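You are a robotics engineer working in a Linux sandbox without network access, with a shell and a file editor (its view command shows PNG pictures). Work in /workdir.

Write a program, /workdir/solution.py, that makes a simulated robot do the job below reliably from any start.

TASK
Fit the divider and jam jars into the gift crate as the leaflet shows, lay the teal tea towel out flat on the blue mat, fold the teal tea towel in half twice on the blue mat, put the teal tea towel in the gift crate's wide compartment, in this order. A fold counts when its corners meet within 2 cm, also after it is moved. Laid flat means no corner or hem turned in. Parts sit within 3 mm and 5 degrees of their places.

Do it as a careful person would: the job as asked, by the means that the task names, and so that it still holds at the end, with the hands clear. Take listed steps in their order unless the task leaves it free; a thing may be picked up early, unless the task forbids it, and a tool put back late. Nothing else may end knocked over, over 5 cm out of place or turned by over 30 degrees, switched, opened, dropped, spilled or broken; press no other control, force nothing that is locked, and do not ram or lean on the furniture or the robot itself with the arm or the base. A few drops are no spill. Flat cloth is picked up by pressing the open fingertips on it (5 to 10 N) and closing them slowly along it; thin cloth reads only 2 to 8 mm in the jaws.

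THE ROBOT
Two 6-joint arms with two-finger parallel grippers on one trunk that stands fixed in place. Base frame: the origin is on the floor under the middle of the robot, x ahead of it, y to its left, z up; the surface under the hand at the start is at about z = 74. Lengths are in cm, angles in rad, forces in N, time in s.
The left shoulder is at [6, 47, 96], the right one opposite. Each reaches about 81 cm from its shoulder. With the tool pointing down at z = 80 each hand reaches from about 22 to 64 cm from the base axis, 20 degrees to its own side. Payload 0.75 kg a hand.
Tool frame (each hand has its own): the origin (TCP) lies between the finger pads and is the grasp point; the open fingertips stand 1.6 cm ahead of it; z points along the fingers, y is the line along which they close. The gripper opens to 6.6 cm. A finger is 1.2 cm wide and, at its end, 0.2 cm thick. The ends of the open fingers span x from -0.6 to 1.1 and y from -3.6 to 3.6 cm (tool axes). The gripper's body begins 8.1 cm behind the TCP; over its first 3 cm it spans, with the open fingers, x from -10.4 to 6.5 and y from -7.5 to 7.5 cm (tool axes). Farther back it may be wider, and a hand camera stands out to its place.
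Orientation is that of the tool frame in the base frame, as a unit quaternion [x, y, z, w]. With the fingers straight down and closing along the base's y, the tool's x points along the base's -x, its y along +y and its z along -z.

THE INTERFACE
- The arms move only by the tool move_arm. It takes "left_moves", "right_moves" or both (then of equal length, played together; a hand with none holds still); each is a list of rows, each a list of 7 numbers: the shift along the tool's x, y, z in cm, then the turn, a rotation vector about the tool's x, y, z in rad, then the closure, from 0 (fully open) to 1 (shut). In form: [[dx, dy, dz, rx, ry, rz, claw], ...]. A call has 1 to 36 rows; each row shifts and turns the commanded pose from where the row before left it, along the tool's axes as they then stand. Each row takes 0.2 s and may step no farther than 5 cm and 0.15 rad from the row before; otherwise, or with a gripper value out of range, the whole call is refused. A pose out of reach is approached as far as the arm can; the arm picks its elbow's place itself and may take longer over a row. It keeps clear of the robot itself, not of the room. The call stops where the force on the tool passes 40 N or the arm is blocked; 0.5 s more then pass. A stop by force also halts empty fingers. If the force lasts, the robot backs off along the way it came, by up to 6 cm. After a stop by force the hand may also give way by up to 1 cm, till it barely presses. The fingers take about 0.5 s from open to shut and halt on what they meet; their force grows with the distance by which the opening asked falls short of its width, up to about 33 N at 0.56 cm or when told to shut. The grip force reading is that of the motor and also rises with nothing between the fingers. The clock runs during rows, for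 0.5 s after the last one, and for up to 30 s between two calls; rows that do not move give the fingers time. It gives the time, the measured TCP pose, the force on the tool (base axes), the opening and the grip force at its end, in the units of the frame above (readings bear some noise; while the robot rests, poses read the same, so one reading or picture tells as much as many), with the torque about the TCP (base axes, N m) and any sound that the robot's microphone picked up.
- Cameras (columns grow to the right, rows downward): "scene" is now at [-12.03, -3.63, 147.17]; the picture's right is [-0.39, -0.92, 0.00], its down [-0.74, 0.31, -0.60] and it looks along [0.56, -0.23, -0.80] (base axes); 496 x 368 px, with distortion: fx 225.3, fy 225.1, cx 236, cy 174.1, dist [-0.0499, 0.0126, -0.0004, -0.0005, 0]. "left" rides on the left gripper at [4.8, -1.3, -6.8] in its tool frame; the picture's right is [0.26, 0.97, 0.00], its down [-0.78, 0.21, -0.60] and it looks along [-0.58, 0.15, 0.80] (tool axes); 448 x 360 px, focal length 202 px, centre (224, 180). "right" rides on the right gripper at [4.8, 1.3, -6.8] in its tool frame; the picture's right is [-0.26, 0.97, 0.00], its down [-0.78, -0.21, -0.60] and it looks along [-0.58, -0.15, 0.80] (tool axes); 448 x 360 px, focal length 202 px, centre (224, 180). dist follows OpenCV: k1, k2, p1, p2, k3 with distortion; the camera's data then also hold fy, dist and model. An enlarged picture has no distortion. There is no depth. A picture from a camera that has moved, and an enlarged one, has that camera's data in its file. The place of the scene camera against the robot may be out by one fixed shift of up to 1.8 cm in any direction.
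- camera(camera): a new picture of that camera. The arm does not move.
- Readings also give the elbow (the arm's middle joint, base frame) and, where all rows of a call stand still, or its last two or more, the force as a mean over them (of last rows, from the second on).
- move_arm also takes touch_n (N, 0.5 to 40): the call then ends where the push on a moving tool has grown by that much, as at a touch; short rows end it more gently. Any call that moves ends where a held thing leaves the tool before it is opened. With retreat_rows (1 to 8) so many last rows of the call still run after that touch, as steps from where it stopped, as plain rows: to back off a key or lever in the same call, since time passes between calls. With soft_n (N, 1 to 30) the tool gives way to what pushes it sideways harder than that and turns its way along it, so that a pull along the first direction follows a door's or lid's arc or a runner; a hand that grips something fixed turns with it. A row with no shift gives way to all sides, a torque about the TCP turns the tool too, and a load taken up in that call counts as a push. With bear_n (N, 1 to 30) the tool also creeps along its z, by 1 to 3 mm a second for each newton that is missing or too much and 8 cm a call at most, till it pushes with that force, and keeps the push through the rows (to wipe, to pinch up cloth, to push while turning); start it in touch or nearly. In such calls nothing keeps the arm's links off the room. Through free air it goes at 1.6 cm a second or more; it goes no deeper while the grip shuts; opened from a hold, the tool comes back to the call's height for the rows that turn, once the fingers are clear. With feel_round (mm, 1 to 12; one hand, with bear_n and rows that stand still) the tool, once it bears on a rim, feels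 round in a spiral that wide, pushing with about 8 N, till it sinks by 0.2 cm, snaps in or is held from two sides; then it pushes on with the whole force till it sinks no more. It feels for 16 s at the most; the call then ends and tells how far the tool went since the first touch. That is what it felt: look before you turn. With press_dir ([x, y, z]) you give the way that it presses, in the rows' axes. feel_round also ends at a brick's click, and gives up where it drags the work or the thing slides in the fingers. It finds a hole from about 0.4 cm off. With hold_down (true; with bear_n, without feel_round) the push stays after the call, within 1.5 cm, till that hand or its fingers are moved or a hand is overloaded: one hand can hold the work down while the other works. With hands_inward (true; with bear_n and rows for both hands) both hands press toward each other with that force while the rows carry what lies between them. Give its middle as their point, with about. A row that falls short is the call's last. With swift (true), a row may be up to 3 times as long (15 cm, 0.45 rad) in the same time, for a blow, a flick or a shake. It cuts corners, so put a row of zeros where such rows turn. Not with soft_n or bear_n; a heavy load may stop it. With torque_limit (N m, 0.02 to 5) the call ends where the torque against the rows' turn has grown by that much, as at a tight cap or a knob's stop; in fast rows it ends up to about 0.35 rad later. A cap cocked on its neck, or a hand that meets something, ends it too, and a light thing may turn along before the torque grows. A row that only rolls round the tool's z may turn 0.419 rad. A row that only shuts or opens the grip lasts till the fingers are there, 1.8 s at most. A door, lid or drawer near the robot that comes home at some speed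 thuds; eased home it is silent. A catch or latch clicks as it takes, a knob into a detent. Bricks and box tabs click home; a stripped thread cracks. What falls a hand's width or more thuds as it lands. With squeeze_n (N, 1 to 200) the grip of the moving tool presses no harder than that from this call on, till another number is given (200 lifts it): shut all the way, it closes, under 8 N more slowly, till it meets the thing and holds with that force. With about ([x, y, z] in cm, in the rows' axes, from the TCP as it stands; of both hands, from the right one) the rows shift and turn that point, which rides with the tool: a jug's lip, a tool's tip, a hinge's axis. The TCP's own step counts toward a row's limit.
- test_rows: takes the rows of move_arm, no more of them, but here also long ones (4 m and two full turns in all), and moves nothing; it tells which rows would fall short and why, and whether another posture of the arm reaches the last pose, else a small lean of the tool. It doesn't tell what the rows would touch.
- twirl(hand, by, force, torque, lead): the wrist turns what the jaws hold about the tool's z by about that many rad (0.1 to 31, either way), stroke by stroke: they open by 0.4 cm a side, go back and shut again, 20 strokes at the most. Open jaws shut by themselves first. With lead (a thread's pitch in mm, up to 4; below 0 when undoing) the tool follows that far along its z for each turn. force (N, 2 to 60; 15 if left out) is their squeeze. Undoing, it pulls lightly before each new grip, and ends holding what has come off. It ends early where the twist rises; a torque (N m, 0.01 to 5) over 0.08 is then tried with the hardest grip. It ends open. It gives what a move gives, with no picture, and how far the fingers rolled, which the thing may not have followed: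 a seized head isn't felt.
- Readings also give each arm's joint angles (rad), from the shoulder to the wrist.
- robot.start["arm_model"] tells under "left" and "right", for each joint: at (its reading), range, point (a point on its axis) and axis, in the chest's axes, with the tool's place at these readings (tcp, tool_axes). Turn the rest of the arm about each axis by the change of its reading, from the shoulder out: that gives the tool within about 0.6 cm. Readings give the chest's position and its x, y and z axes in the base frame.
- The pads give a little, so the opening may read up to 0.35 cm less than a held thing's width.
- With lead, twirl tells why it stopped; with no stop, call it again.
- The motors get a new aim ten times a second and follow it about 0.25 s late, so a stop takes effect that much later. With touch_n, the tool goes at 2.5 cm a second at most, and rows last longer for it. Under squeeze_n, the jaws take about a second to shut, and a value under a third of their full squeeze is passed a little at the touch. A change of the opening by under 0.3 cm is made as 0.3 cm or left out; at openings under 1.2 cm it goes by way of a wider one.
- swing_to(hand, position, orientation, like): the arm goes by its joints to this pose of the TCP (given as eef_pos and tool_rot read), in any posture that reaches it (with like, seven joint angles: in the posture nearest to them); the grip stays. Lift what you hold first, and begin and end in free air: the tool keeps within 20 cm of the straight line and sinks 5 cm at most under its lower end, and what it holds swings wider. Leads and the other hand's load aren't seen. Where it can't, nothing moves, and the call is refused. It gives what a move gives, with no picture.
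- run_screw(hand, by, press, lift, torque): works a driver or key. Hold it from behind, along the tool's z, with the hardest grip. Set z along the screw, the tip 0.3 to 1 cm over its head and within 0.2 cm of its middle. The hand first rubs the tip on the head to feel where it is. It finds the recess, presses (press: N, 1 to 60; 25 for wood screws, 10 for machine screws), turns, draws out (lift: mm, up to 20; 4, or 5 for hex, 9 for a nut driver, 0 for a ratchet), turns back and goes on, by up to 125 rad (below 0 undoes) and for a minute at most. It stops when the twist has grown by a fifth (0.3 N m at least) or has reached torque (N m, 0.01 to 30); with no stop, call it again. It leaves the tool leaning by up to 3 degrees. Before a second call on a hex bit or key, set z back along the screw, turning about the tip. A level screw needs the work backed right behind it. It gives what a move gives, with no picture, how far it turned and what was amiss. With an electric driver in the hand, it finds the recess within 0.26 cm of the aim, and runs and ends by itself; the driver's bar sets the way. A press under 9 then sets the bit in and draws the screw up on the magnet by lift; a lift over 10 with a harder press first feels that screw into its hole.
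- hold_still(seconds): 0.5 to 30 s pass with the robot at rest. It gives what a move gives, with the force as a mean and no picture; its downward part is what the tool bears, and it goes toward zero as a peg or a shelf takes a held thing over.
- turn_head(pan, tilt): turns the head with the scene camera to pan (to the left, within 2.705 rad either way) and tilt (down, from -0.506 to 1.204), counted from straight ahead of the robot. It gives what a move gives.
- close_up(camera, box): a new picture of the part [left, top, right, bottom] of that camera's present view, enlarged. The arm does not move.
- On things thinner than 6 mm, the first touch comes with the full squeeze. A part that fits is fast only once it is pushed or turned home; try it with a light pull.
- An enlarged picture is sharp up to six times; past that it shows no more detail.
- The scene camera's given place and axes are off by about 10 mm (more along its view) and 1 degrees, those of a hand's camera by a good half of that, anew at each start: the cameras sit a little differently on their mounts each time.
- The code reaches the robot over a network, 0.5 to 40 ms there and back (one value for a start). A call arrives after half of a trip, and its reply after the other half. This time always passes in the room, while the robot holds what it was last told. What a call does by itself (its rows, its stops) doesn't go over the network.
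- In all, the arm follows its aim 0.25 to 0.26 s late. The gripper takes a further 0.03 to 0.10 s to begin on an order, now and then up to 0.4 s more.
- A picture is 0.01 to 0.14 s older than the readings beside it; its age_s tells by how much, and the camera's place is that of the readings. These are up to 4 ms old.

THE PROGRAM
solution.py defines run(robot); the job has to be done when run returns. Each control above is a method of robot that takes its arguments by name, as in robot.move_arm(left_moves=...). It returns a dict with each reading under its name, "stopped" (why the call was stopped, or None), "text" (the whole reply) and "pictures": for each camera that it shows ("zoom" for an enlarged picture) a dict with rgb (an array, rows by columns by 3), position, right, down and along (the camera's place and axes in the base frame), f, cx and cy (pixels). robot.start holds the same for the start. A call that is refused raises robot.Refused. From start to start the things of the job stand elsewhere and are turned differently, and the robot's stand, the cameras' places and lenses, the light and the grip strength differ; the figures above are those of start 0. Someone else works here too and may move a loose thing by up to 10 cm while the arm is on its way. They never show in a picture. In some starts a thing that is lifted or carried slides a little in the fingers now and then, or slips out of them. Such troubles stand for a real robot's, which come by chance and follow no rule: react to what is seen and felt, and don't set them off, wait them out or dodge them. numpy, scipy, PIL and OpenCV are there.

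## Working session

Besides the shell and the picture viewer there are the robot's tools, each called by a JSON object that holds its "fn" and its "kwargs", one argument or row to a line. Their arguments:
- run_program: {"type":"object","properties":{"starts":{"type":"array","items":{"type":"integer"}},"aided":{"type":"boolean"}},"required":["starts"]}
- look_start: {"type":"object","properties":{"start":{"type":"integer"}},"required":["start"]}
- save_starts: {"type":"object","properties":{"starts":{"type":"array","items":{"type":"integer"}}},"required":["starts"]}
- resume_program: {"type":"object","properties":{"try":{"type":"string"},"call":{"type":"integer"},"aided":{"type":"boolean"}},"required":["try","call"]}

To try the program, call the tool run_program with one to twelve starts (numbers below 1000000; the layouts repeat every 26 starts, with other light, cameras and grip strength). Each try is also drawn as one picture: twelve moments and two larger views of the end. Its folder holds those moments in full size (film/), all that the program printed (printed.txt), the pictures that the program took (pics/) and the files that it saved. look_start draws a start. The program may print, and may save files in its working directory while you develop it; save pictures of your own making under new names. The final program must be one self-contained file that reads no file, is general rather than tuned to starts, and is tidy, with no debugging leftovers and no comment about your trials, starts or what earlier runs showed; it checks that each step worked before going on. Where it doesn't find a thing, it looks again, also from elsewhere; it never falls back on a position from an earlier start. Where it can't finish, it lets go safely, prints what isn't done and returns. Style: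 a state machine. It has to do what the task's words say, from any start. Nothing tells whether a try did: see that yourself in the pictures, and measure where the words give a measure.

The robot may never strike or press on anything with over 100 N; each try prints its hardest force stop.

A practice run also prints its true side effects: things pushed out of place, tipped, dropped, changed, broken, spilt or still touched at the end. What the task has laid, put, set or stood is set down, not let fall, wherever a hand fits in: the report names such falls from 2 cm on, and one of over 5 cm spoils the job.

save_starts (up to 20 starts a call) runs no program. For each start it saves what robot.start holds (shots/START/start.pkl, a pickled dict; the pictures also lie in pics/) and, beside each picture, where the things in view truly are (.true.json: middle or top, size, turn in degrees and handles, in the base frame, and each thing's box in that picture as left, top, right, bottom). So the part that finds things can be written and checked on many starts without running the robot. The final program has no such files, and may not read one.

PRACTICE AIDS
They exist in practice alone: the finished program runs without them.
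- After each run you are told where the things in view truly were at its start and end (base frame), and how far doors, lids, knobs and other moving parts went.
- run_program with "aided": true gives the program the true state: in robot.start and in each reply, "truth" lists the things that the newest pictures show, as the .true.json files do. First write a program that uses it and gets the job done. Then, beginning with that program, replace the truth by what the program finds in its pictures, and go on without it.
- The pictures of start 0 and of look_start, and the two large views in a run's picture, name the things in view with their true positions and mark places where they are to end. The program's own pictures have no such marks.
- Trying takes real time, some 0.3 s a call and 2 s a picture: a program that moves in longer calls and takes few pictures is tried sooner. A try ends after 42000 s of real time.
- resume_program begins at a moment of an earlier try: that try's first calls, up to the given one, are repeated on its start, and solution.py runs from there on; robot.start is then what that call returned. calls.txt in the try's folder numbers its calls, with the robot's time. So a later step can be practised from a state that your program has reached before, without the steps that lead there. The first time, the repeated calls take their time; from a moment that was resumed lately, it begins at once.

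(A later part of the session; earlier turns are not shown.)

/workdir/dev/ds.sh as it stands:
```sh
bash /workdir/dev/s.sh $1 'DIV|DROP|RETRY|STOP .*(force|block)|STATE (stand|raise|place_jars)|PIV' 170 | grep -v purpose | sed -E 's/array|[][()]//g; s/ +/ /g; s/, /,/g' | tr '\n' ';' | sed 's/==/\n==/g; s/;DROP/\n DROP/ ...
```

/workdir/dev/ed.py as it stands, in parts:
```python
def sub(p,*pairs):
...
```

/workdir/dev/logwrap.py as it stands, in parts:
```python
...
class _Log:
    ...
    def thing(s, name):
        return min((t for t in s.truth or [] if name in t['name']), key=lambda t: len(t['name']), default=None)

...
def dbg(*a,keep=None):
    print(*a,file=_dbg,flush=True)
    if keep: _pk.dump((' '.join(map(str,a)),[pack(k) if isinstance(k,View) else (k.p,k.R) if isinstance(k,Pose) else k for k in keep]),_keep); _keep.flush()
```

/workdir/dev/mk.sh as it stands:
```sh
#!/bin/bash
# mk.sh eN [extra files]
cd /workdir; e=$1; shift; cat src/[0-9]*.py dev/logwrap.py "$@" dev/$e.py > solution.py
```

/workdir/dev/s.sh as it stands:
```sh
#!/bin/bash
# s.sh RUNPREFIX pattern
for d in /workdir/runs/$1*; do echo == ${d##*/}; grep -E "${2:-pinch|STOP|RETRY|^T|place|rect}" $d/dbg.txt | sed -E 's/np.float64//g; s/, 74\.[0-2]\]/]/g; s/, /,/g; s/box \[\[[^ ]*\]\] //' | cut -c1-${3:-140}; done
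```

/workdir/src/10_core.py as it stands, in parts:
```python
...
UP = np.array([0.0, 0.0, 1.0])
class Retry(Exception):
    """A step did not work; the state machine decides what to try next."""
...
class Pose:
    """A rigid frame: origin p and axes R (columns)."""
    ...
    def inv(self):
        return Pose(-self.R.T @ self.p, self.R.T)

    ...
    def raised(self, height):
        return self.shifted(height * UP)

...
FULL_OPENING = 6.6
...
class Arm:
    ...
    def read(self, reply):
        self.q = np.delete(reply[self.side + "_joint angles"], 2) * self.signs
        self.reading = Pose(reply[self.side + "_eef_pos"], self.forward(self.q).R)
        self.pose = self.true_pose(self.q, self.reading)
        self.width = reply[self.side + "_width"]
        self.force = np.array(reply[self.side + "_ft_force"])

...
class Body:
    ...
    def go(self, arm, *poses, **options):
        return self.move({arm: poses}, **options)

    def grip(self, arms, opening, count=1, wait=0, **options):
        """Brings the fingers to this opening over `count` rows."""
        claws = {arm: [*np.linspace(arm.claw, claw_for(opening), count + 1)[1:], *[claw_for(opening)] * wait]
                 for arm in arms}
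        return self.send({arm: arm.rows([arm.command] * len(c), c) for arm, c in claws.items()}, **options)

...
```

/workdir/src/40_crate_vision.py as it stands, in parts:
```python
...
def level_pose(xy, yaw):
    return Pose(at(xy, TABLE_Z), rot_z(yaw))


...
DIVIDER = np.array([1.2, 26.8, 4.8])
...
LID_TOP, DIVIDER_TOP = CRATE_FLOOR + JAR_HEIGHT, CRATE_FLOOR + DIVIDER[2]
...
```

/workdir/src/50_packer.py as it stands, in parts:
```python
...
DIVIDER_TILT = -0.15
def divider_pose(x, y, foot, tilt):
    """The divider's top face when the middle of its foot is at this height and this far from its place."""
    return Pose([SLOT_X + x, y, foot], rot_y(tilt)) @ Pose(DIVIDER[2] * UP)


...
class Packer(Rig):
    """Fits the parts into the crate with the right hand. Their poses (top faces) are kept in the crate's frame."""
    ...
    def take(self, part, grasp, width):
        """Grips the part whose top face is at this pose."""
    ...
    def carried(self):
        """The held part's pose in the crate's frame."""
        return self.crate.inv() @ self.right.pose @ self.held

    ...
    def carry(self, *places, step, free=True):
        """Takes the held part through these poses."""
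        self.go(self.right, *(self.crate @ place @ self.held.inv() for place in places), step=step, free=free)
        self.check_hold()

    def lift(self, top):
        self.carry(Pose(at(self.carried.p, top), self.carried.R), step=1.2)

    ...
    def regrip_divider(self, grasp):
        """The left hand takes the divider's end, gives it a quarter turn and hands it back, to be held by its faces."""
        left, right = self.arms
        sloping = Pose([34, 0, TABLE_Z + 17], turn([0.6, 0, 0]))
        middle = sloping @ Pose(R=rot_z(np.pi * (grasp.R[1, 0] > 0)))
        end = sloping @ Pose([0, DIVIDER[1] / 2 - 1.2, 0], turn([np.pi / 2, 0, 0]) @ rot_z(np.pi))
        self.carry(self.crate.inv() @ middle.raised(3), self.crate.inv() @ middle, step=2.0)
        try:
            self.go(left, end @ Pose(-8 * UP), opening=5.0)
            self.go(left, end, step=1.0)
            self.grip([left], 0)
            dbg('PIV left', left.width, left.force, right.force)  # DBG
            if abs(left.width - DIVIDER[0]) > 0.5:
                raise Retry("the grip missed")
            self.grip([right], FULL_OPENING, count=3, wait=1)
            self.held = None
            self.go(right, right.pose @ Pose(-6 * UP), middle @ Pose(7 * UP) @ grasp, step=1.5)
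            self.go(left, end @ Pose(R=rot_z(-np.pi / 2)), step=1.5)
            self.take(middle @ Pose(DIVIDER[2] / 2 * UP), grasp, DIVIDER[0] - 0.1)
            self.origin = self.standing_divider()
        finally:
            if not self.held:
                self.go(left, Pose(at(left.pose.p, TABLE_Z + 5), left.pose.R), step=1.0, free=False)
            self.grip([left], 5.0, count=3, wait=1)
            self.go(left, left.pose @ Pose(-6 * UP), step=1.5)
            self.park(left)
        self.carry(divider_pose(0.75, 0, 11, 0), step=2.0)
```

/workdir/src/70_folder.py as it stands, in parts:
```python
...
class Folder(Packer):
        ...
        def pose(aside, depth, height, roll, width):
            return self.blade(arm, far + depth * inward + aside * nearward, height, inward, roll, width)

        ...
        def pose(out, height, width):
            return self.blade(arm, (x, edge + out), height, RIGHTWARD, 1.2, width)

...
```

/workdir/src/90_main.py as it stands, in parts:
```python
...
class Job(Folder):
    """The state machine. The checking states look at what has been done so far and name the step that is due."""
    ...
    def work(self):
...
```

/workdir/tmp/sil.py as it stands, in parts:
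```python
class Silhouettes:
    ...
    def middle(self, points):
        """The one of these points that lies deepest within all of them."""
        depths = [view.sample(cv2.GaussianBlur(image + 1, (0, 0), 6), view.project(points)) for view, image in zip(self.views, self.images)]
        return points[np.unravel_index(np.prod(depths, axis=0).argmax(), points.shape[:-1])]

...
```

View /workdir/runs/232_start3/film.png

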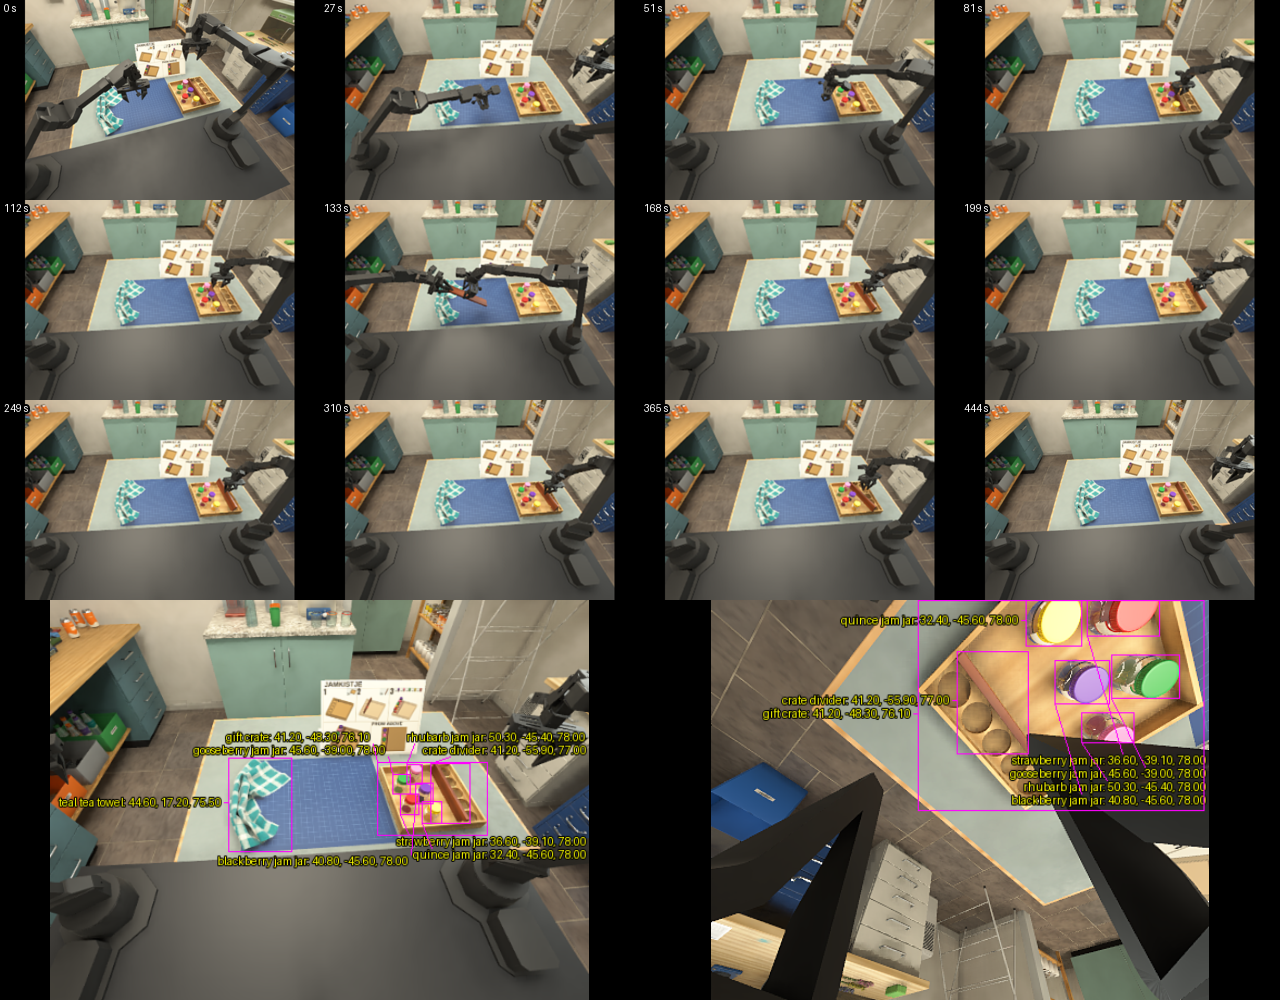

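```bash
cd /workdir && cat > tmp/e.py <<'EOF'
exec(open('/workdir/dev/ed.py').read())
sub('src/50_packer.py',
('''            self.grip([right], FULL_OPENING, count=3, wait=1)
''','''            length = left.pose.inv()(right.pose(self.held.p))[2]
            self.grip([right], FULL_OPENING, count=3, wait=1)
'''),
('''            self.take(middle @ Pose(DIVIDER[2] / 2 * UP), grasp, DIVIDER[0] - 0.1)
''','''            self.take(Pose(left.pose(length * UP), middle.R) @ Pose(DIVIDER[2] / 2 * UP), grasp, DIVIDER[0] - 0.1)
            dbg('PIV', length, left.pose(length * UP), grasp.R[:, 2])  # DBG
'''))
EOF
python3 tmp/e.py; cat >> dev/tw.py <<'EOF'
_seat=Packer.seat
def _seat2(g,*a):
    h=_seat(g,*a)
    if g.right.width<2 and g.robot.start.get('truth') and not getattr(g,'divider_fitted',0):
        t,c=g.robot.thing('divider'),g.robot.thing('gift crate')
        if t and c: dbg('  true div',level_pose(c['centre'][:2],np.radians(c['yaw'])).inv()(t['centre']).round(2),t['tilt'],'reckoned',g.carried([0,0,-2.4]).round(2))
    return h
Packer.seat=_seat2
EOF
bash dev/mk.sh res dev/tw.py; cat tmp/run
```

```text
231_start32 85 g.until='place_jars'
231_start7 130 g.until='place_jars'
231_start2 107 g.until='place_jars'
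231_start41 126 g.until='place_jars'
```

{"fn": "resume_program", "kwargs": {
  "try": "231_start32",
  "call": 85,
  "aided": true
}}

```text
start 32: the program ran to its end; ended at 234 s after 54 calls; force stops 0; side effects: none; picture: runs/233_start32/film.png
truly, at the start (base frame, cm): crate divider middle [43.1, -50.1, 77.0], turned 58.0 degrees; strawberry jam jar middle [45.6, -37.7, 78.0], turned 58.0 degrees; quince jam jar middle [38.5, -40.9, 78.0], turned 58.0 degrees; gooseberry jam jar middle [53.2, -42.6, 78.0], turned 58.0 degrees; rhubarb jam jar middle [53.3, -50.4, 78.0], turned 58.0 degrees; blackberry jam jar middle [45.9, -45.6, 78.0], turned 58.0 degrees; teal tea towel middle [46.9, 21.2, 75.5], its own corners [[56.6, 5.7, 74.1], [67.7, 18.8, 74.1], [27.4, 21.1, 74.1], [35.4, 11.0, 74.1]], 37% lying open; blue mat top [45.0, -7.0, 74.0], turned -90.0 degrees; gift crate's wide compartment top [46.3, -45.0, 74.6], turned 58.0 degrees; gift crate middle [44.4, -48.0, 76.1], turned 58.0 degrees
truly, at the end (base frame, cm): crate divider middle [40.3, -54.5, 77.0], turned 57.0 degrees; strawberry jam jar middle [45.5, -37.8, 78.0], turned 57.0 degrees; quince jam jar middle [38.4, -41.0, 78.0], turned 57.0 degrees; gooseberry jam jar middle [53.1, -42.7, 78.0], turned 57.0 degrees; rhubarb jam jar middle [53.6, -50.7, 78.0], turned 58.0 degrees; blackberry jam jar middle [45.6, -45.6, 78.0], turned 56.0 degrees; teal tea towel middle [46.9, 21.2, 75.5], its own corners [[56.6, 5.7, 74.1], [67.7, 18.8, 74.1], [27.4, 21.1, 74.1], [35.4, 11.0, 74.1]], 37% lying open; blue mat top [45.0, -7.0, 74.0], turned -90.0 degrees; gift crate's wide compartment top [46.2, -45.1, 74.6], turned 57.0 degrees; gift crate middle [44.3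, -48.1, 76.1], turned 57.0 degrees
```

{"fn": "resume_program", "kwargs": {
  "try": "231_start7",
  "call": 130,
  "aided": true
}}

```text
start 7: the program ran to its end; ended at 350 s after 75 calls; force stops 0; side effects: none; picture: runs/234_start7/film.png
truly, at the start (base frame, cm): crate divider middle [53.8, -39.8, 77.0], turned -86.0 degrees; strawberry jam jar middle [59.1, -51.3, 78.0], turned -86.0 degrees; quince jam jar middle [63.0, -44.5, 78.0], turned -86.0 degrees; gooseberry jam jar middle [50.2, -51.9, 78.0], turned -86.0 degrees; rhubarb jam jar middle [45.4, -45.7, 78.0], turned -86.0 degrees; blackberry jam jar middle [54.2, -45.1, 78.0], turned -86.0 degrees; teal tea towel middle [40.3, 27.7, 75.4], its own corners [[51.6, 13.1, 74.1], [61.3, 27.3, 74.1], [20.9, 25.6, 74.1], [29.0, 16.1, 74.1]], 37% lying open; blue mat top [45.0, 3.0, 74.0], turned -90.0 degrees; gift crate's wide compartment top [54.2, -45.9, 74.6], turned -86.0 degrees; gift crate middle [54.0, -42.3, 76.1], turned -86.0 degrees
truly, at the end (base frame, cm): crate divider middle [53.5, -34.5, 77.0], turned -86.0 degrees; strawberry jam jar middle [59.1, -51.0, 78.0], turned -86.0 degrees; quince jam jar middle [63.0, -44.3, 78.0], turned -86.0 degrees; gooseberry jam jar middle [50.1, -51.6, 78.0], turned -86.0 degrees; rhubarb jam jar middle [45.4, -45.4, 78.0], turned -86.0 degrees; blackberry jam jar middle [54.2, -44.9, 78.0], turned -87.0 degrees; teal tea towel middle [40.3, 27.7, 75.4], its own corners [[51.6, 13.1, 74.1], [61.3, 27.3, 74.1], [20.9, 25.6, 74.1], [29.0, 16.1, 74.1]], 37% lying open; blue mat top [45.0, 3.0, 74.0], turned -90.0 degrees; gift crate's wide compartment top [54.2, -45.6, 74.6], turned -86.0 degrees; gift crate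 middle [54.0, -42.1, 76.1], turned -86.0 degrees
```

{"fn": "resume_program", "kwargs": {
  "try": "231_start2",
  "call": 107,
  "aided": true
}}

```text
start 2: the program ran to its end; ended at 284 s after 63 calls; force stops 0; side effects: none; picture: runs/235_start2/film.png
truly, at the start (base frame, cm): crate divider middle [50.6, -40.5, 77.0], turned -5.0 degrees; strawberry jam jar middle [62.7, -37.0, 78.0], turned -5.0 degrees; quince jam jar middle [56.6, -32.2, 78.0], turned -5.0 degrees; gooseberry jam jar middle [62.0, -45.9, 78.0], turned -5.0 degrees; rhubarb jam jar middle [55.2, -49.7, 78.0], turned -5.0 degrees; blackberry jam jar middle [55.9, -40.9, 78.0], turned -5.0 degrees; teal tea towel middle [47.5, 28.4, 75.5], its own corners [[52.0, 10.7, 74.1], [66.6, 19.8, 74.1], [28.9, 34.3, 74.1], [33.5, 22.2, 74.1]], 37% lying open; blue mat top [45.0, 3.0, 74.0], turned -90.0 degrees; gift crate's wide compartment top [56.7, -41.0, 74.6], turned -5.0 degrees; gift crate middle [53.1, -40.7, 76.1], turned -5.0 degrees
truly, at the end (base frame, cm): crate divider middle [44.7, -40.2, 77.0], turned -5.0 degrees; strawberry jam jar middle [61.9, -37.2, 78.0], turned -5.0 degrees; quince jam jar middle [55.8, -32.3, 78.0], turned -5.0 degrees; gooseberry jam jar middle [61.0, -46.1, 78.0], turned -5.0 degrees; rhubarb jam jar middle [54.2, -49.8, 78.0], turned -5.0 degrees; blackberry jam jar middle [55.0, -41.1, 78.0], turned -5.0 degrees; teal tea towel middle [47.5, 28.4, 75.5], its own corners [[52.0, 10.7, 74.1], [66.6, 19.8, 74.1], [28.9, 34.3, 74.1], [33.5, 22.2, 74.1]], 37% lying open; blue mat top [45.0, 3.0, 74.0], turned -90.0 degrees; gift crate's wide compartment top [55.7, -41.1, 74.6], turned -5.0 degrees; gift crate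 middle [52.2, -40.8, 76.1], turned -5.0 degrees
place_divider: a part slipped out of the fingers
```

{"fn": "resume_program", "kwargs": {
  "try": "231_start41",
  "call": 126,
  "aided": true
}}

```text
start 41: the program ran to its end; ended at 277 s after 55 calls; force stops 0; side effects: none; picture: runs/236_start41/film.png
truly, at the start (base frame, cm): crate divider middle [51.0, -53.6, 77.0], turned 111.0 degrees; strawberry jam jar middle [42.5, -44.3, 78.0], turned 111.0 degrees; quince jam jar middle [40.9, -51.9, 78.0], turned 111.0 degrees; gooseberry jam jar middle [50.9, -41.0, 78.0], turned 111.0 degrees; rhubarb jam jar middle [57.3, -45.5, 78.0], turned 111.0 degrees; blackberry jam jar middle [49.1, -48.7, 78.0], turned 111.0 degrees; teal tea towel middle [47.2, 18.5, 75.5], its own corners [[54.6, 1.9, 74.1], [67.5, 13.2, 74.1], [27.9, 21.2, 74.1], [34.3, 10.1, 74.1]], 37% lying open; blue mat top [45.0, -7.0, 74.0], turned -90.0 degrees; gift crate's wide compartment top [48.8, -48.0, 74.6], turned 111.0 degrees; gift crate middle [50.1, -51.3, 76.1], turned 111.0 degrees
truly, at the end (base frame, cm): crate divider middle [53.5, -58.5, 77.0], turned 112.0 degrees; strawberry jam jar middle [42.9, -44.6, 78.0], turned 112.0 degrees; quince jam jar middle [41.3, -52.2, 78.0], turned 112.0 degrees; gooseberry jam jar middle [51.2, -41.2, 78.0], turned 112.0 degrees; rhubarb jam jar middle [57.6, -45.6, 78.0], turned 112.0 degrees; blackberry jam jar middle [49.1, -48.5, 78.0], turned 110.0 degrees; teal tea towel middle [47.2, 18.5, 75.5], its own corners [[54.6, 1.9, 74.1], [67.5, 13.2, 74.1], [27.9, 21.2, 74.1], [34.3, 10.1, 74.1]], 37% lying open; blue mat top [45.0, -7.0, 74.0], turned -90.0 degrees; gift crate's wide compartment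 top [49.2, -48.2, 74.6], turned 112.0 degrees; gift crate middle [50.5, -51.5, 76.1], turned 112.0 degrees
```

```bash
cd /workdir && for r in 233 234 235 236; do bash dev/s.sh $r 'FROM|DIV|RETRY|STOP|STATE (stand|place)|PIV|take|seated|true div' 130 | sed -E 's/array//g' | head -24; done
```

```text
== 233_start32
FROM 231_start32 85
DIV 8 (([-2.6, 0. , 0.9]),-72,([-0.  ,-0.01]),98) true (([-2.6,-0.4, 1.2]),90)
STATE place_divider 8
take 4.73 [ 0.36 -0.13  0.45]
PIV left 1.19 [-11.3   9.1  -0.2] [1.  1.5 5.3]
take 1.13 [-0.09 -0.02 -0.18]
PIV 12.467418181888696 [34.1  -0.42 90.52] [-0.  0. -1.]
  true div [-7.02 -0.03  6.2 ] 9 reckoned [-7.12 -0.17  7.09]
  true div [-7.55 -0.13  3.  ] 0 reckoned [-7.66 -0.33  3.68]
seated True [-7.65 -0.33  6.08]
STATE place_jars 54
== 234_start7
FROM 231_start7 130
DIV 8 (([-10.2,  0.1,  3.9]),69,([-0.  ,-0.01]),97) true (([-9.9,-0.2, 4.1]),109)
STATE place_divider 8
take 4.67 [0.02 0.04 0.13]
PIV left 1.36 [-4.7  5.5  1.7] [3.9 0.9 3.5]
take 1.11 [-0.14 -0.17 -0.31]
PIV 12.198894102556729 [34.08 -0.38 90.83] [-0. -0. -1.]
  true div [-7.32 -0.09  6.2 ] 9 reckoned [-7.39 -0.01  6.39]
  true div [-7.69  0.44  4.8 ] 8 reckoned [-7.7   0.34  4.96]
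seated False [-7.71  0.3   7.36]
  true div [-14.55  -0.19   6.6 ] 0 reckoned [-14.58  -0.08   6.82]
  true div [-7.11  0.1   6.2 ] 9 reckoned [-7.09  0.14  6.44]
  true div [-7.62  0.03  3.  ] 0 reckoned [-7.77  0.1   3.24]
seated True [-7.76  0.08  5.64]
STATE place_jars 75
== 235_start2
FROM 231_start2 107
DIV 8 (([-2.8, 0.2, 5.2]),4,([ 0.01,-0.11]),53) true (([-2.7, 0.1, 5. ]),7)
STATE place_divider 8
take 1.12 [-0.03 -0.01 -0.09]
STOP stopped in row 4 (right hand): the held thing left the tool; the commanded pose is now the measured one [0.0]
RETRY place_divider a part slipped out of the fingers
DIV 29 (([-2.7, 0.2, 5. ]),2,([ 0.01,-0.12]),51) true (([-2.7, 0.2, 5. ]),7)
STATE place_divider 29
take 1.12 [-0.02  0.    0.  ]
  true div [-7.3  -0.34  6.4 ] 9 reckoned [-7.21 -0.22  6.36]
  true div [-7.52 -0.06  3.  ] 0 reckoned [-7.55 -0.    2.78]
seated True [-7.56 -0.01  5.18]
STATE place_jars 63
== 236_start41
FROM 231_start41 126
DIV 8 (([-0.7, 0.1, 2.6]),9,([-0.01, 0.  ]),38) true (([-0.8,-0.1, 3.1]),19)
STATE stand_divider 8
take 1.12 [ 0.02 -0.09 -0.02]
  true div [-2.79 -0.    3.  ] 0 reckoned [-2.77 -4.05  1.95]
STATE place_divider 24
take 1.12 [ 0.08  0.05 -0.09]
  true div [-7.32 -0.08  6.2 ] 9 reckoned [-7.32 -0.02  6.19]
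  true div [-7.67 -0.03  3.5 ] 2 reckoned [-7.98 -0.46  3.49]
seated True [-7.93 -0.39  5.89]
STATE place_jars 55
```

```bash
cd /workdir && cat > tmp/e.py <<'EOF'
exec(open('/workdir/dev/ed.py').read())
sub('src/50_packer.py',
('''            length = left.pose.inv()(right.pose(self.held.p))[2]
''','''            in_left = left.pose.inv()(right.pose(self.held.p)) * [1, 0, 1]
'''),
('Pose(left.pose(length * UP), middle.R)','Pose(left.pose(in_left), middle.R)'),
("dbg('PIV', length, left.pose(length * UP), grasp.R[:, 2])","dbg('PIV', in_left, left.pose(in_left), grasp.R[:, 2])"))
EOF
python3 tmp/e.py; cat > dev/d3.py <<'EOF'
_ins=Packer.insert_divider
def insert_divider(g,side):
    g.drops=getattr(g,'drops',0)+1
    if g.drops>2: return _ins(g,side)
    rng=np.random.default_rng(int(abs(g.crate.p[0]*10000))); late=rng.random()<.65
    g.lift(DIVIDER_TOP+(6.4 if late else rng.uniform(5,6.4)))
    if late: g.carry(divider_pose(rng.uniform(.7,4),0,6.5,DIVIDER_TILT*rng.random()),step=1.0)
    dbg('DROP',g.carried.p); g.go(g.right,g.right.pose.raised(2),step=1.2,opening=4,free=False); g.held=None; raise Retry('dropped on purpose')
Packer.insert_divider=insert_divider
print=lambda *a,_p=print,**k: _p(*a,**k) if k else None
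def run(robot):
    g=Job(_Log(robot)); g.until='place_jars'; g.work()
EOF
bash dev/mk.sh d3 dev/tw.py
```

```text
(no output)
```

{"fn": "run_program", "kwargs": {
  "starts": [1,5,9,12,17,20,23,524],
  "aided": true
}}

```text
start 1: the program ran to its end; ended at 133 s after 86 calls; force stops 0; side effects: none; picture: runs/237_start1/film.png
truly, at the start (base frame, cm): crate divider middle [37.8, -46.5, 77.0], turned -14.0 degrees; strawberry jam jar middle [50.3, -44.9, 78.0], turned -14.0 degrees; quince jam jar middle [45.0, -39.2, 78.0], turned -14.0 degrees; gooseberry jam jar middle [48.2, -53.7, 78.0], turned -14.0 degrees; rhubarb jam jar middle [40.8, -56.3, 78.0], turned -14.0 degrees; blackberry jam jar middle [42.9, -47.8, 78.0], turned -14.0 degrees; teal tea towel middle [44.0, 20.8, 75.5], its own corners [[54.7, 6.0, 74.1], [65.0, 19.7, 74.1], [24.6, 19.6, 74.1], [32.3, 9.9, 74.1]], 37% lying open; blue mat top [45.0, -7.0, 74.0], turned -90.0 degrees; gift crate's wide compartment top [43.7, -47.9, 74.6], turned -14.0 degrees; gift crate middle [40.2, -47.1, 76.1], turned -14.0 degrees
truly, at the end (base frame, cm): crate divider middle [37.4, -46.4, 75.2], turned 166.0 degrees; strawberry jam jar middle [50.3, -44.9, 78.0], turned -14.0 degrees; quince jam jar middle [45.0, -39.2, 78.0], turned -14.0 degrees; gooseberry jam jar middle [48.2, -53.7, 78.0], turned -14.0 degrees; rhubarb jam jar middle [40.8, -56.3, 78.0], turned -14.0 degrees; blackberry jam jar middle [43.0, -47.7, 78.0], turned -14.0 degrees; teal tea towel middle [44.0, 20.8, 75.5], its own corners [[54.7, 6.0, 74.1], [65.0, 19.7, 74.1], [24.6, 19.6, 74.1], [32.3, 9.9, 74.1]], 37% lying open; blue mat top [45.0, -7.0, 74.0], turned -90.0 degrees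; gift crate's wide compartment top [43.7, -47.9, 74.6], turned -14.0 degrees; gift crate middle [40.2, -47.1, 76.1], turned -14.0 degrees

start 5: the program ran to its end; ended at 234 s after 140 calls; force stops 0; side effects: none; picture: runs/237_start5/film.png
truly, at the start (base frame, cm): crate divider middle [48.3, -49.6, 77.0], turned -99.0 degrees; strawberry jam jar middle [50.9, -62.0, 78.0], turned -99.0 degrees; quince jam jar middle [56.1, -56.3, 78.0], turned -99.0 degrees; gooseberry jam jar middle [42.0, -60.6, 78.0], turned -99.0 degrees; rhubarb jam jar middle [38.8, -53.5, 78.0], turned -99.0 degrees; blackberry jam jar middle [47.5, -54.9, 78.0], turned -99.0 degrees; teal tea towel middle [44.6, 22.6, 75.5], its own corners [[52.3, 6.1, 74.1], [65.0, 17.6, 74.1], [25.3, 25.0, 74.1], [32.0, 13.9, 74.1]], 37% lying open; blue mat top [45.0, -7.0, 74.0], turned -90.0 degrees; gift crate's wide compartment top [47.3, -55.6, 74.6], turned -99.0 degrees; gift crate middle [47.9, -52.1, 76.1], turned -99.0 degrees
truly, at the end (base frame, cm): crate divider middle [48.6, -44.4, 77.0], turned 81.0 degrees; strawberry jam jar middle [50.6, -61.7, 78.0], turned -99.0 degrees; quince jam jar middle [55.8, -56.0, 78.0], turned -99.0 degrees; gooseberry jam jar middle [41.7, -60.4, 78.0], turned -99.0 degrees; rhubarb jam jar middle [37.7, -53.3, 78.0], turned -100.0 degrees; blackberry jam jar middle [47.5, -54.7, 78.0], turned -98.0 degrees; teal tea towel middle [44.6, 22.6, 75.5], its own corners [[52.3, 6.1, 74.1], [65.0, 17.6, 74.1], [25.3, 25.0, 74.1], [32.0, 13.9, 74.1]], 37% lying open; blue mat top [45.0, -7.0, 74.0], turned -90.0 degrees; gift crate's wide compartment top [47.0, -55.4, 74.6], turned -99.0 degrees; gift crate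 middle [47.5, -51.8, 76.1], turned -99.0 degrees

start 9: the program ran to its end; ended at 199 s after 124 calls; force stops 0; side effects: none; picture: runs/237_start9/film.png
truly, at the start (base frame, cm): crate divider middle [49.2, -46.9, 77.0], turned 24.0 degrees; strawberry jam jar middle [58.2, -38.0, 78.0], turned 24.0 degrees; quince jam jar middle [50.5, -36.7, 78.0], turned 24.0 degrees; gooseberry jam jar middle [61.8, -46.2, 78.0], turned 24.0 degrees; rhubarb jam jar middle [57.6, -52.8, 78.0], turned 24.0 degrees; blackberry jam jar middle [54.1, -44.8, 78.0], turned 24.0 degrees; teal tea towel middle [41.4, 19.9, 75.4], its own corners [[53.7, 6.3, 74.1], [62.3, 21.1, 74.1], [22.2, 16.3, 74.1], [31.5, 7.5, 74.1]], 37% lying open; blue mat top [45.0, -7.0, 74.0], turned -90.0 degrees; gift crate's wide compartment top [54.8, -44.5, 74.6], turned 24.0 degrees; gift crate middle [51.5, -45.9, 76.1], turned 24.0 degrees
truly, at the end (base frame, cm): crate divider middle [43.8, -49.1, 77.0], turned 24.0 degrees; strawberry jam jar middle [57.4, -38.1, 78.0], turned 24.0 degrees; quince jam jar middle [49.7, -36.8, 78.0], turned 24.0 degrees; gooseberry jam jar middle [61.0, -46.3, 78.0], turned 24.0 degrees; rhubarb jam jar middle [56.8, -52.9, 78.0], turned 24.0 degrees; blackberry jam jar middle [53.3, -44.8, 78.0], turned 24.0 degrees; teal tea towel middle [41.4, 19.9, 75.4], its own corners [[53.7, 6.3, 74.1], [62.3, 21.1, 74.1], [22.2, 16.3, 74.1], [31.5, 7.5, 74.1]], 37% lying open; blue mat top [45.0, -7.0, 74.0], turned -90.0 degrees; gift crate's wide compartment top [53.9, -44.5, 74.6], turned 24.0 degrees; gift crate middle [50.6, -46.0, 76.1], turned 24.0 degrees

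start 12: the program ran to its end; ended at 245 s after 143 calls; force stops 0; side effects: none; picture: runs/237_start12/film.png
truly, at the start (base frame, cm): crate divider middle [45.8, -45.3, 77.0], turned -103.0 degrees; strawberry jam jar middle [47.7, -57.8, 78.0], turned -103.0 degrees; quince jam jar middle [53.3, -52.4, 78.0], turned -103.0 degrees; gooseberry jam jar middle [38.9, -55.8, 78.0], turned -103.0 degrees; rhubarb jam jar middle [36.1, -48.5, 78.0], turned -103.0 degrees; blackberry jam jar middle [44.7, -50.4, 78.0], turned -103.0 degrees; teal tea towel middle [48.3, 22.9, 75.5], its own corners [[52.8, 5.2, 74.1], [67.4, 14.2, 74.1], [29.7, 28.8, 74.1], [34.4, 16.7, 74.1]], 37% lying open; blue mat top [45.0, -7.0, 74.0], turned -90.0 degrees; gift crate's wide compartment top [44.5, -51.2, 74.6], turned -103.0 degrees; gift crate middle [45.3, -47.7, 76.1], turned -103.0 degrees
truly, at the end (base frame, cm): crate divider middle [46.7, -40.2, 77.0], turned 78.0 degrees; strawberry jam jar middle [47.7, -57.6, 78.0], turned -102.0 degrees; quince jam jar middle [53.2, -52.4, 78.0], turned -103.0 degrees; gooseberry jam jar middle [38.9, -55.7, 78.0], turned -102.0 degrees; rhubarb jam jar middle [36.0, -48.4, 78.0], turned -102.0 degrees; blackberry jam jar middle [44.6, -50.3, 78.0], turned -102.0 degrees; teal tea towel middle [48.3, 22.9, 75.5], its own corners [[52.8, 5.2, 74.1], [67.4, 14.2, 74.1], [29.7, 28.8, 74.1], [34.4, 16.7, 74.1]], 37% lying open; blue mat top [45.0, -7.0, 74.0], turned -90.0 degrees; gift crate's wide compartment top [44.5, -51.0, 74.6], turned -102.0 degrees; gift crate middle [45.2, -47.6, 76.1], turned -102.0 degrees

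start 17: the program ran to its end; ended at 228 s after 139 calls; force stops 0; side effects: none; picture: runs/237_start17/film.png
truly, at the start (base frame, cm): crate divider middle [43.0, -48.0, 77.0], turned -90.0 degrees; strawberry jam jar middle [47.5, -59.8, 78.0], turned -90.0 degrees; quince jam jar middle [51.8, -53.3, 78.0], turned -90.0 degrees; gooseberry jam jar middle [38.5, -59.8, 78.0], turned -90.0 degrees; rhubarb jam jar middle [34.2, -53.3, 78.0], turned -90.0 degrees; blackberry jam jar middle [43.0, -53.3, 78.0], turned -90.0 degrees; teal tea towel middle [42.7, 16.1, 75.4], its own corners [[50.3, -0.6, 74.1], [63.0, 10.9, 74.1], [23.4, 18.5, 74.1], [29.5, 7.2, 74.1]], 37% lying open; blue mat top [45.0, -7.0, 74.0], turned -90.0 degrees; gift crate's wide compartment top [43.0, -54.1, 74.6], turned -90.0 degrees; gift crate middle [43.0, -50.5, 76.1], turned -90.0 degrees
truly, at the end (base frame, cm): crate divider middle [42.6, -42.7, 77.0], turned 90.0 degrees; strawberry jam jar middle [47.3, -59.5, 78.0], turned -90.0 degrees; quince jam jar middle [51.6, -53.3, 78.0], turned -90.0 degrees; gooseberry jam jar middle [38.3, -59.6, 78.0], turned -90.0 degrees; rhubarb jam jar middle [33.6, -53.9, 78.0], turned -90.0 degrees; blackberry jam jar middle [43.1, -53.4, 78.0], turned -90.0 degrees; teal tea towel middle [42.7, 16.1, 75.4], its own corners [[50.3, -0.6, 74.1], [63.0, 10.9, 74.1], [23.4, 18.5, 74.1], [29.5, 7.2, 74.1]], 37% lying open; blue mat top [45.0, -7.0, 74.0], turned -90.0 degrees; gift crate's wide compartment top [42.8, -53.8, 74.6], turned -90.0 degrees; gift crate middle [42.7, -50.2, 76.1], turned -90.0 degrees

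start 20: the program ran to its end; ended at 239 s after 143 calls; force stops 0; side effects: none; picture: runs/237_start20/film.png
truly, at the start (base frame, cm): crate divider middle [46.2, -43.5, 77.0], turned -104.0 degrees; strawberry jam jar middle [47.7, -56.0, 78.0], turned -104.0 degrees; quince jam jar middle [53.4, -50.8, 78.0], turned -104.0 degrees; gooseberry jam jar middle [39.0, -53.8, 78.0], turned -104.0 degrees; rhubarb jam jar middle [36.4, -46.5, 78.0], turned -104.0 degrees; blackberry jam jar middle [44.9, -48.6, 78.0], turned -104.0 degrees; teal tea towel middle [41.5, 23.2, 75.5], its own corners [[53.9, 9.8, 74.1], [62.4, 24.6, 74.1], [22.3, 19.5, 74.1], [32.1, 11.0, 74.1]], 37% lying open; blue mat top [40.0, -7.0, 74.0], turned -90.0 degrees; gift crate's wide compartment top [44.7, -49.4, 74.6], turned -104.0 degrees; gift crate middle [45.6, -45.9, 76.1], turned -104.0 degrees
truly, at the end (base frame, cm): crate divider middle [47.4, -38.3, 77.0], turned 76.0 degrees; strawberry jam jar middle [47.7, -55.7, 78.0], turned -104.0 degrees; quince jam jar middle [53.5, -50.5, 78.0], turned -104.0 degrees; gooseberry jam jar middle [39.0, -53.5, 78.0], turned -104.0 degrees; rhubarb jam jar middle [36.1, -45.8, 78.0], turned -99.0 degrees; blackberry jam jar middle [45.3, -48.4, 78.0], turned -104.0 degrees; teal tea towel middle [41.5, 23.2, 75.5], its own corners [[53.9, 9.8, 74.1], [62.4, 24.6, 74.1], [22.3, 19.5, 74.1], [32.1, 11.0, 74.1]], 37% lying open; blue mat top [40.0, -7.0, 74.0], turned -90.0 degrees; gift crate's wide compartment top [44.8, -49.1, 74.6], turned -104.0 degrees; gift crate middle [45.6, -45.6, 76.1], turned -104.0 degrees

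start 23: the program ran to its end; ended at 196 s after 125 calls; force stops 0; side effects: none; picture: runs/237_start23/film.png
truly, at the start (base frame, cm): crate divider middle [44.0, -45.0, 77.0], turned -161.0 degrees; strawberry jam jar middle [34.3, -53.1, 78.0], turned -161.0 degrees; quince jam jar middle [41.8, -55.0, 78.0], turned -161.0 degrees; gooseberry jam jar middle [31.3, -44.6, 78.0], turned -161.0 degrees; rhubarb jam jar middle [36.1, -38.4, 78.0], turned -161.0 degrees; blackberry jam jar middle [39.0, -46.7, 78.0], turned -161.0 degrees; teal tea towel middle [42.6, 23.1, 75.5], its own corners [[54.6, 9.4, 74.1], [63.5, 24.1, 74.1], [23.3, 19.9, 74.1], [32.6, 11.1, 74.1]], 37% lying open; blue mat top [45.0, -7.0, 74.0], turned -90.0 degrees; gift crate's wide compartment top [38.2, -47.0, 74.6], turned -161.0 degrees; gift crate middle [41.6, -45.8, 76.1], turned -161.0 degrees
truly, at the end (base frame, cm): crate divider middle [49.1, -43.1, 77.0], turned -161.0 degrees; strawberry jam jar middle [34.6, -53.0, 78.0], turned -161.0 degrees; quince jam jar middle [42.2, -54.9, 78.0], turned -161.0 degrees; gooseberry jam jar middle [31.7, -44.5, 78.0], turned -161.0 degrees; rhubarb jam jar middle [36.4, -38.3, 78.0], turned -161.0 degrees; blackberry jam jar middle [39.3, -46.6, 78.0], turned -161.0 degrees; teal tea towel middle [42.6, 23.1, 75.5], its own corners [[54.6, 9.4, 74.1], [63.5, 24.1, 74.1], [23.3, 19.9, 74.1], [32.6, 11.1, 74.1]], 37% lying open; blue mat top [45.0, -7.0, 74.0], turned -90.0 degrees; gift crate's wide compartment top [38.6, -46.9, 74.6], turned -161.0 degrees; gift crate middle [41.9, -45.7, 76.1], turned -161.0 degrees

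start 524: the program ran to its end; ended at 189 s after 124 calls; force stops 0; side effects: none; picture: runs/237_start524/film.png
truly, at the start (base frame, cm): crate divider middle [43.0, -48.0, 77.0], turned -90.0 degrees; strawberry jam jar middle [47.5, -59.8, 78.0], turned -90.0 degrees; quince jam jar middle [51.8, -53.3, 78.0], turned -90.0 degrees; gooseberry jam jar middle [38.5, -59.8, 78.0], turned -90.0 degrees; rhubarb jam jar middle [34.2, -53.3, 78.0], turned -90.0 degrees; blackberry jam jar middle [43.0, -53.3, 78.0], turned -90.0 degrees; teal tea towel middle [46.3, 22.7, 75.5], its own corners [[56.2, 7.4, 74.1], [67.2, 20.7, 74.1], [26.8, 22.4, 74.1], [35.0, 12.3, 74.1]], 37% lying open; blue mat top [45.0, -7.0, 74.0], turned -90.0 degrees; gift crate's wide compartment top [43.0, -54.1, 74.6], turned -90.0 degrees; gift crate middle [43.0, -50.5, 76.1], turned -90.0 degrees
truly, at the end (base frame, cm): crate divider middle [43.1, -42.6, 77.0], turned -90.0 degrees; strawberry jam jar middle [47.7, -59.5, 78.0], turned -90.0 degrees; quince jam jar middle [52.0, -53.0, 78.0], turned -90.0 degrees; gooseberry jam jar middle [38.7, -59.5, 78.0], turned -90.0 degrees; rhubarb jam jar middle [34.4, -52.9, 78.0], turned -90.0 degrees; blackberry jam jar middle [43.1, -53.1, 78.0], turned -90.0 degrees; teal tea towel middle [46.3, 22.7, 75.5], its own corners [[56.2, 7.4, 74.1], [67.2, 20.7, 74.1], [26.8, 22.4, 74.1], [35.0, 12.3, 74.1]], 37% lying open; blue mat top [45.0, -7.0, 74.0], turned -90.0 degrees; gift crate's wide compartment top [43.2, -53.7, 74.6], turned -90.0 degrees; gift crate middle [43.2, -50.1, 76.1], turned -90.0 degrees
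```

```bash
cd /workdir && bash dev/ds.sh 237 | sed -E 's/PIV[^;]*;//g' | cut -c1-420
```

```text
== 237_start1
 DROP -2.5 0.15 10.76;DIV 71 -2.4,0.3,3.6,3,-0. ,0.04,33 true -2.3,-0. ,3. ,0
 DROP -6.27 0. 11.4 ;STATE place_jars 86;
== 237_start12
 DROP -5.5 0.12 11.44;DIV 72 -2. ,0.2,2.8,-74,0.01,0.13,100 true -2.1,0.3,3. ,90;PIV -0.17 0. 12.37 34.08 -0.31 90.44 -0. -0. -1.
 DROP -3.94 -0.02 11.15;DIV 109 -3.6,-0.2,2.9,-6,-0.01,0.01,39 true -3.8,0.1,3. ,180;STATE place_jars 143;
== 237_start17
 DROP -2.55 -0.08 11.16;DIV 71 -2.2,-0.3,2.6,-9,0. ,-0.01,51 true -2.6,0.3,3. ,0
 DROP -5.94 -0.06 11.32;DIV 93 -1.8,-0.1,1. ,-74,0.02,-0.02,98 true -2.1,0.3,1.3,90;STATE place_jars 139;
== 237_start20
 DROP -4.12 0.13 11.41;DIV 72 -4. ,-0.1,4.8,-2,0.01,0.13,32 true -4. ,0.4,4.8,8
 DROP -5.91 -0.03 11.32;DIV 94 -2.3,0.3,1.2,-73,0.03,-0.01,97 true -2.3,0.4,1.2,90;STATE place_jars 143;
== 237_start23
 DROP -6.1 0.16 11.39;DIV 72 -5.5,0.4,4.6,3,-0.05,0.09,58 true -4.9,-0.2,4.8,8
 DROP -4.63 0.03 11.32;DIV 94 -4.9,0.1,4.6,2,-0.02,-0.15,66 true -4.4,-0.3,4.8,8;STATE place_jars 125;
== 237_start5
 DROP -2.51 0.03 10.82;DIV 71 -2.4,0.1,4.9,-6,-0. ,0.13,41 true -2.6,0.3,4.8,8
 DROP -6.7 0.09 11.37;DIV 93 -2.5,0.2,1.1,-75,0.04,0.02,97 true -2.6,0.3,1.2,90;STATE place_jars 140;
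== 237_start524
 DROP -4.58 0.11 11.24;DIV 72 -4. ,-0. ,4.4,-4,0. ,0.14,65 true -4.6,-0.5,4.8,8
 DROP -4.05 -0.27 10.7 ;DIV 93 -3.8,0.1,4.4,-5,-0. ,0.14,66 true -4.4,-0.3,4.8,8;STATE place_jars 124;
== 237_start9
 DROP -5.06 0.15 11.27;DIV 72 -5. ,-0.2,4.7,-4,-0.01,0.13,63 true -4.8,-0.1,4.9,7;RETRY place_divider a part slipped out of the fingers;DIV 92 -4.9,-0.2,4.7,-4,-0. ,0.12,62 true -4.8,-0.1,4.9,7;STATE place_jars 124;
```

```bash
cd /workdir && grep -a "divider at" runs/237_start1/dbg.txt | sed -E 's/array//g; s/ +/ /g' | tail -1; echo; for f in runs/215_*/dbg.txt runs/237*/dbg.txt runs/230*/dbg.txt; do grep -a -B3 -m1 "STATE place_jars" $f | grep -a "divider at" | sed -E 's/array//g; s/ +/ /g' | cut -c1-85; done
```

```text
divider at [[([-7.37, 0.42, 5.39, -0. ]), None], [([-8.89, 0.99, 7.39, -0. ]), None], [([-9.8 , 1.33, 8.59, -0. ]), None]]

divider at [[([-7.61, -0.27, 5.44, 0. ]), ([-7.72, -0.27, 5.44, 0.01])], [([-5.39, -0
divider at [[([-7.57, 0.04, 5.43, 0. ]), ([-7.45, -3.51, 5.43, -0. ])], [([-9.08, 1.3
divider at [[([-7.49, 0. , 5.42, 0. ]), ([-7.33, -0.31, 5.42, 0. ])], [([-5.9 , 1.88,
divider at [[([-7.53, -0.19, 5.41, -0. ]), ([-7.6 , 5.69, 5.41, 0. ])], [([-8.54, -2.
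divider at [[([-7.53, 0.02, 5.45, 0. ]), ([-7.56, -0.13, 5.44, 0. ])], [([-7.08, 2.72
divider at [[([-7.62, -0.24, 5.45, 0. ]), ([-8.01, -0.33, 5.45, 0.01])], [([-5.77, -2
divider at [[([-7.54, -0.02, 5.43, 0. ]), ([-7.52, -0.14, 5.43, -0. ])], [([-8.42, 2.
divider at [[([-7.65, -0.11, 5.42, 0. ]), ([-7.71, -0.3 , 5.43, 0. ])], [([-5.19, 0.3
divider at [[([-7.65, -0.04, 5.42, 0. ]), ([-7.86, -0.47, 5.42, 0. ])], [([-5.07, 0.6
divider at [[([-7.54, -0.96, 5.41, 0. ]), ([-7.54, 2.07, 5.41, -0. ])], [([-8.35, -2.
divider at [[([-7.48, 0.16, 5.44, 0. ]), ([-7.66, 0.17, 5.43, 0. ])], [([-5.92, 2.09,
divider at [[([-7.37, 0.42, 5.39, -0. ]), None], [([-8.89, 0.99, 7.39, -0. ]), None],
divider at [[([-7.55, -0.1 , 5.43, 0. ]), ([-7.52, 3.82, 5.43, -0. ])], [([-8.31, -2.
divider at [[([-7.57, -0.19, 5.44, 0. ]), None], [([-8.78, -2.12, 7.44, 0. ]), None],
divider at [[([-7.55, -0.14, 5.42, 0. ]), None], [([-8.2 , -2.53, 7.42, 0. ]), None],
divider at [[([-7.57, -0.18, 5.44, 0. ]), ([-7.88, -0.24, 5.44, -0. ])], [([-6.34, -2
divider at [[([-7.55, -0.16, 5.42, 0. ]), ([-7.66, 3.56, 5.42, 0. ])], [([-8.52, -2.4
divider at [[([-7.58, -0.15, 5.44, 0. ]), ([-7.17, 3.37, 5.45, -0. ])], [([-8.86, -2.
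divider at [[([-7.55, 0.01, 5.44, 0. ]), ([-7.5 , -0.2 , 5.44, -0. ])], [([-8.48, 2.3
divider at [[([-7.52, -0.19, 5.43, -0. ]), ([-7.4 , 3.15, 5.44, -0. ])], [([-8.26, -2
divider at [[([-7.59, 0.04, 5.45, 0. ]), ([-7.63, -0.25, 5.44, 0. ])], [([-9.3 , 0.66
divider at [[([-7.53, 0.13, 5.4 , 0. ]), ([-7.43, -2.12, 5.4 , 0.01])], [([-9.06, 0.9
divider at [[([-7.53, 0.15, 5.39, 0. ]), ([-7.5 , -0.08, 5.39, -0. ])], [([-5.89, 2.1
divider at [[([-7.61, -0.02, 5.43, 0. ]), ([-7.72, -0.02, 5.43, -0. ])], [([-5.35, 1.
divider at [[([-7.55, -0.15, 5.41, 0. ]), ([-7.14, 1.75, 5.42, -0. ])], [([-8.85, -2.
divider at [[([-7.58, -0.17, 5.44, -0. ]), None], [([-8.69, -2.37, 7.44, -0. ]), ([-7
```

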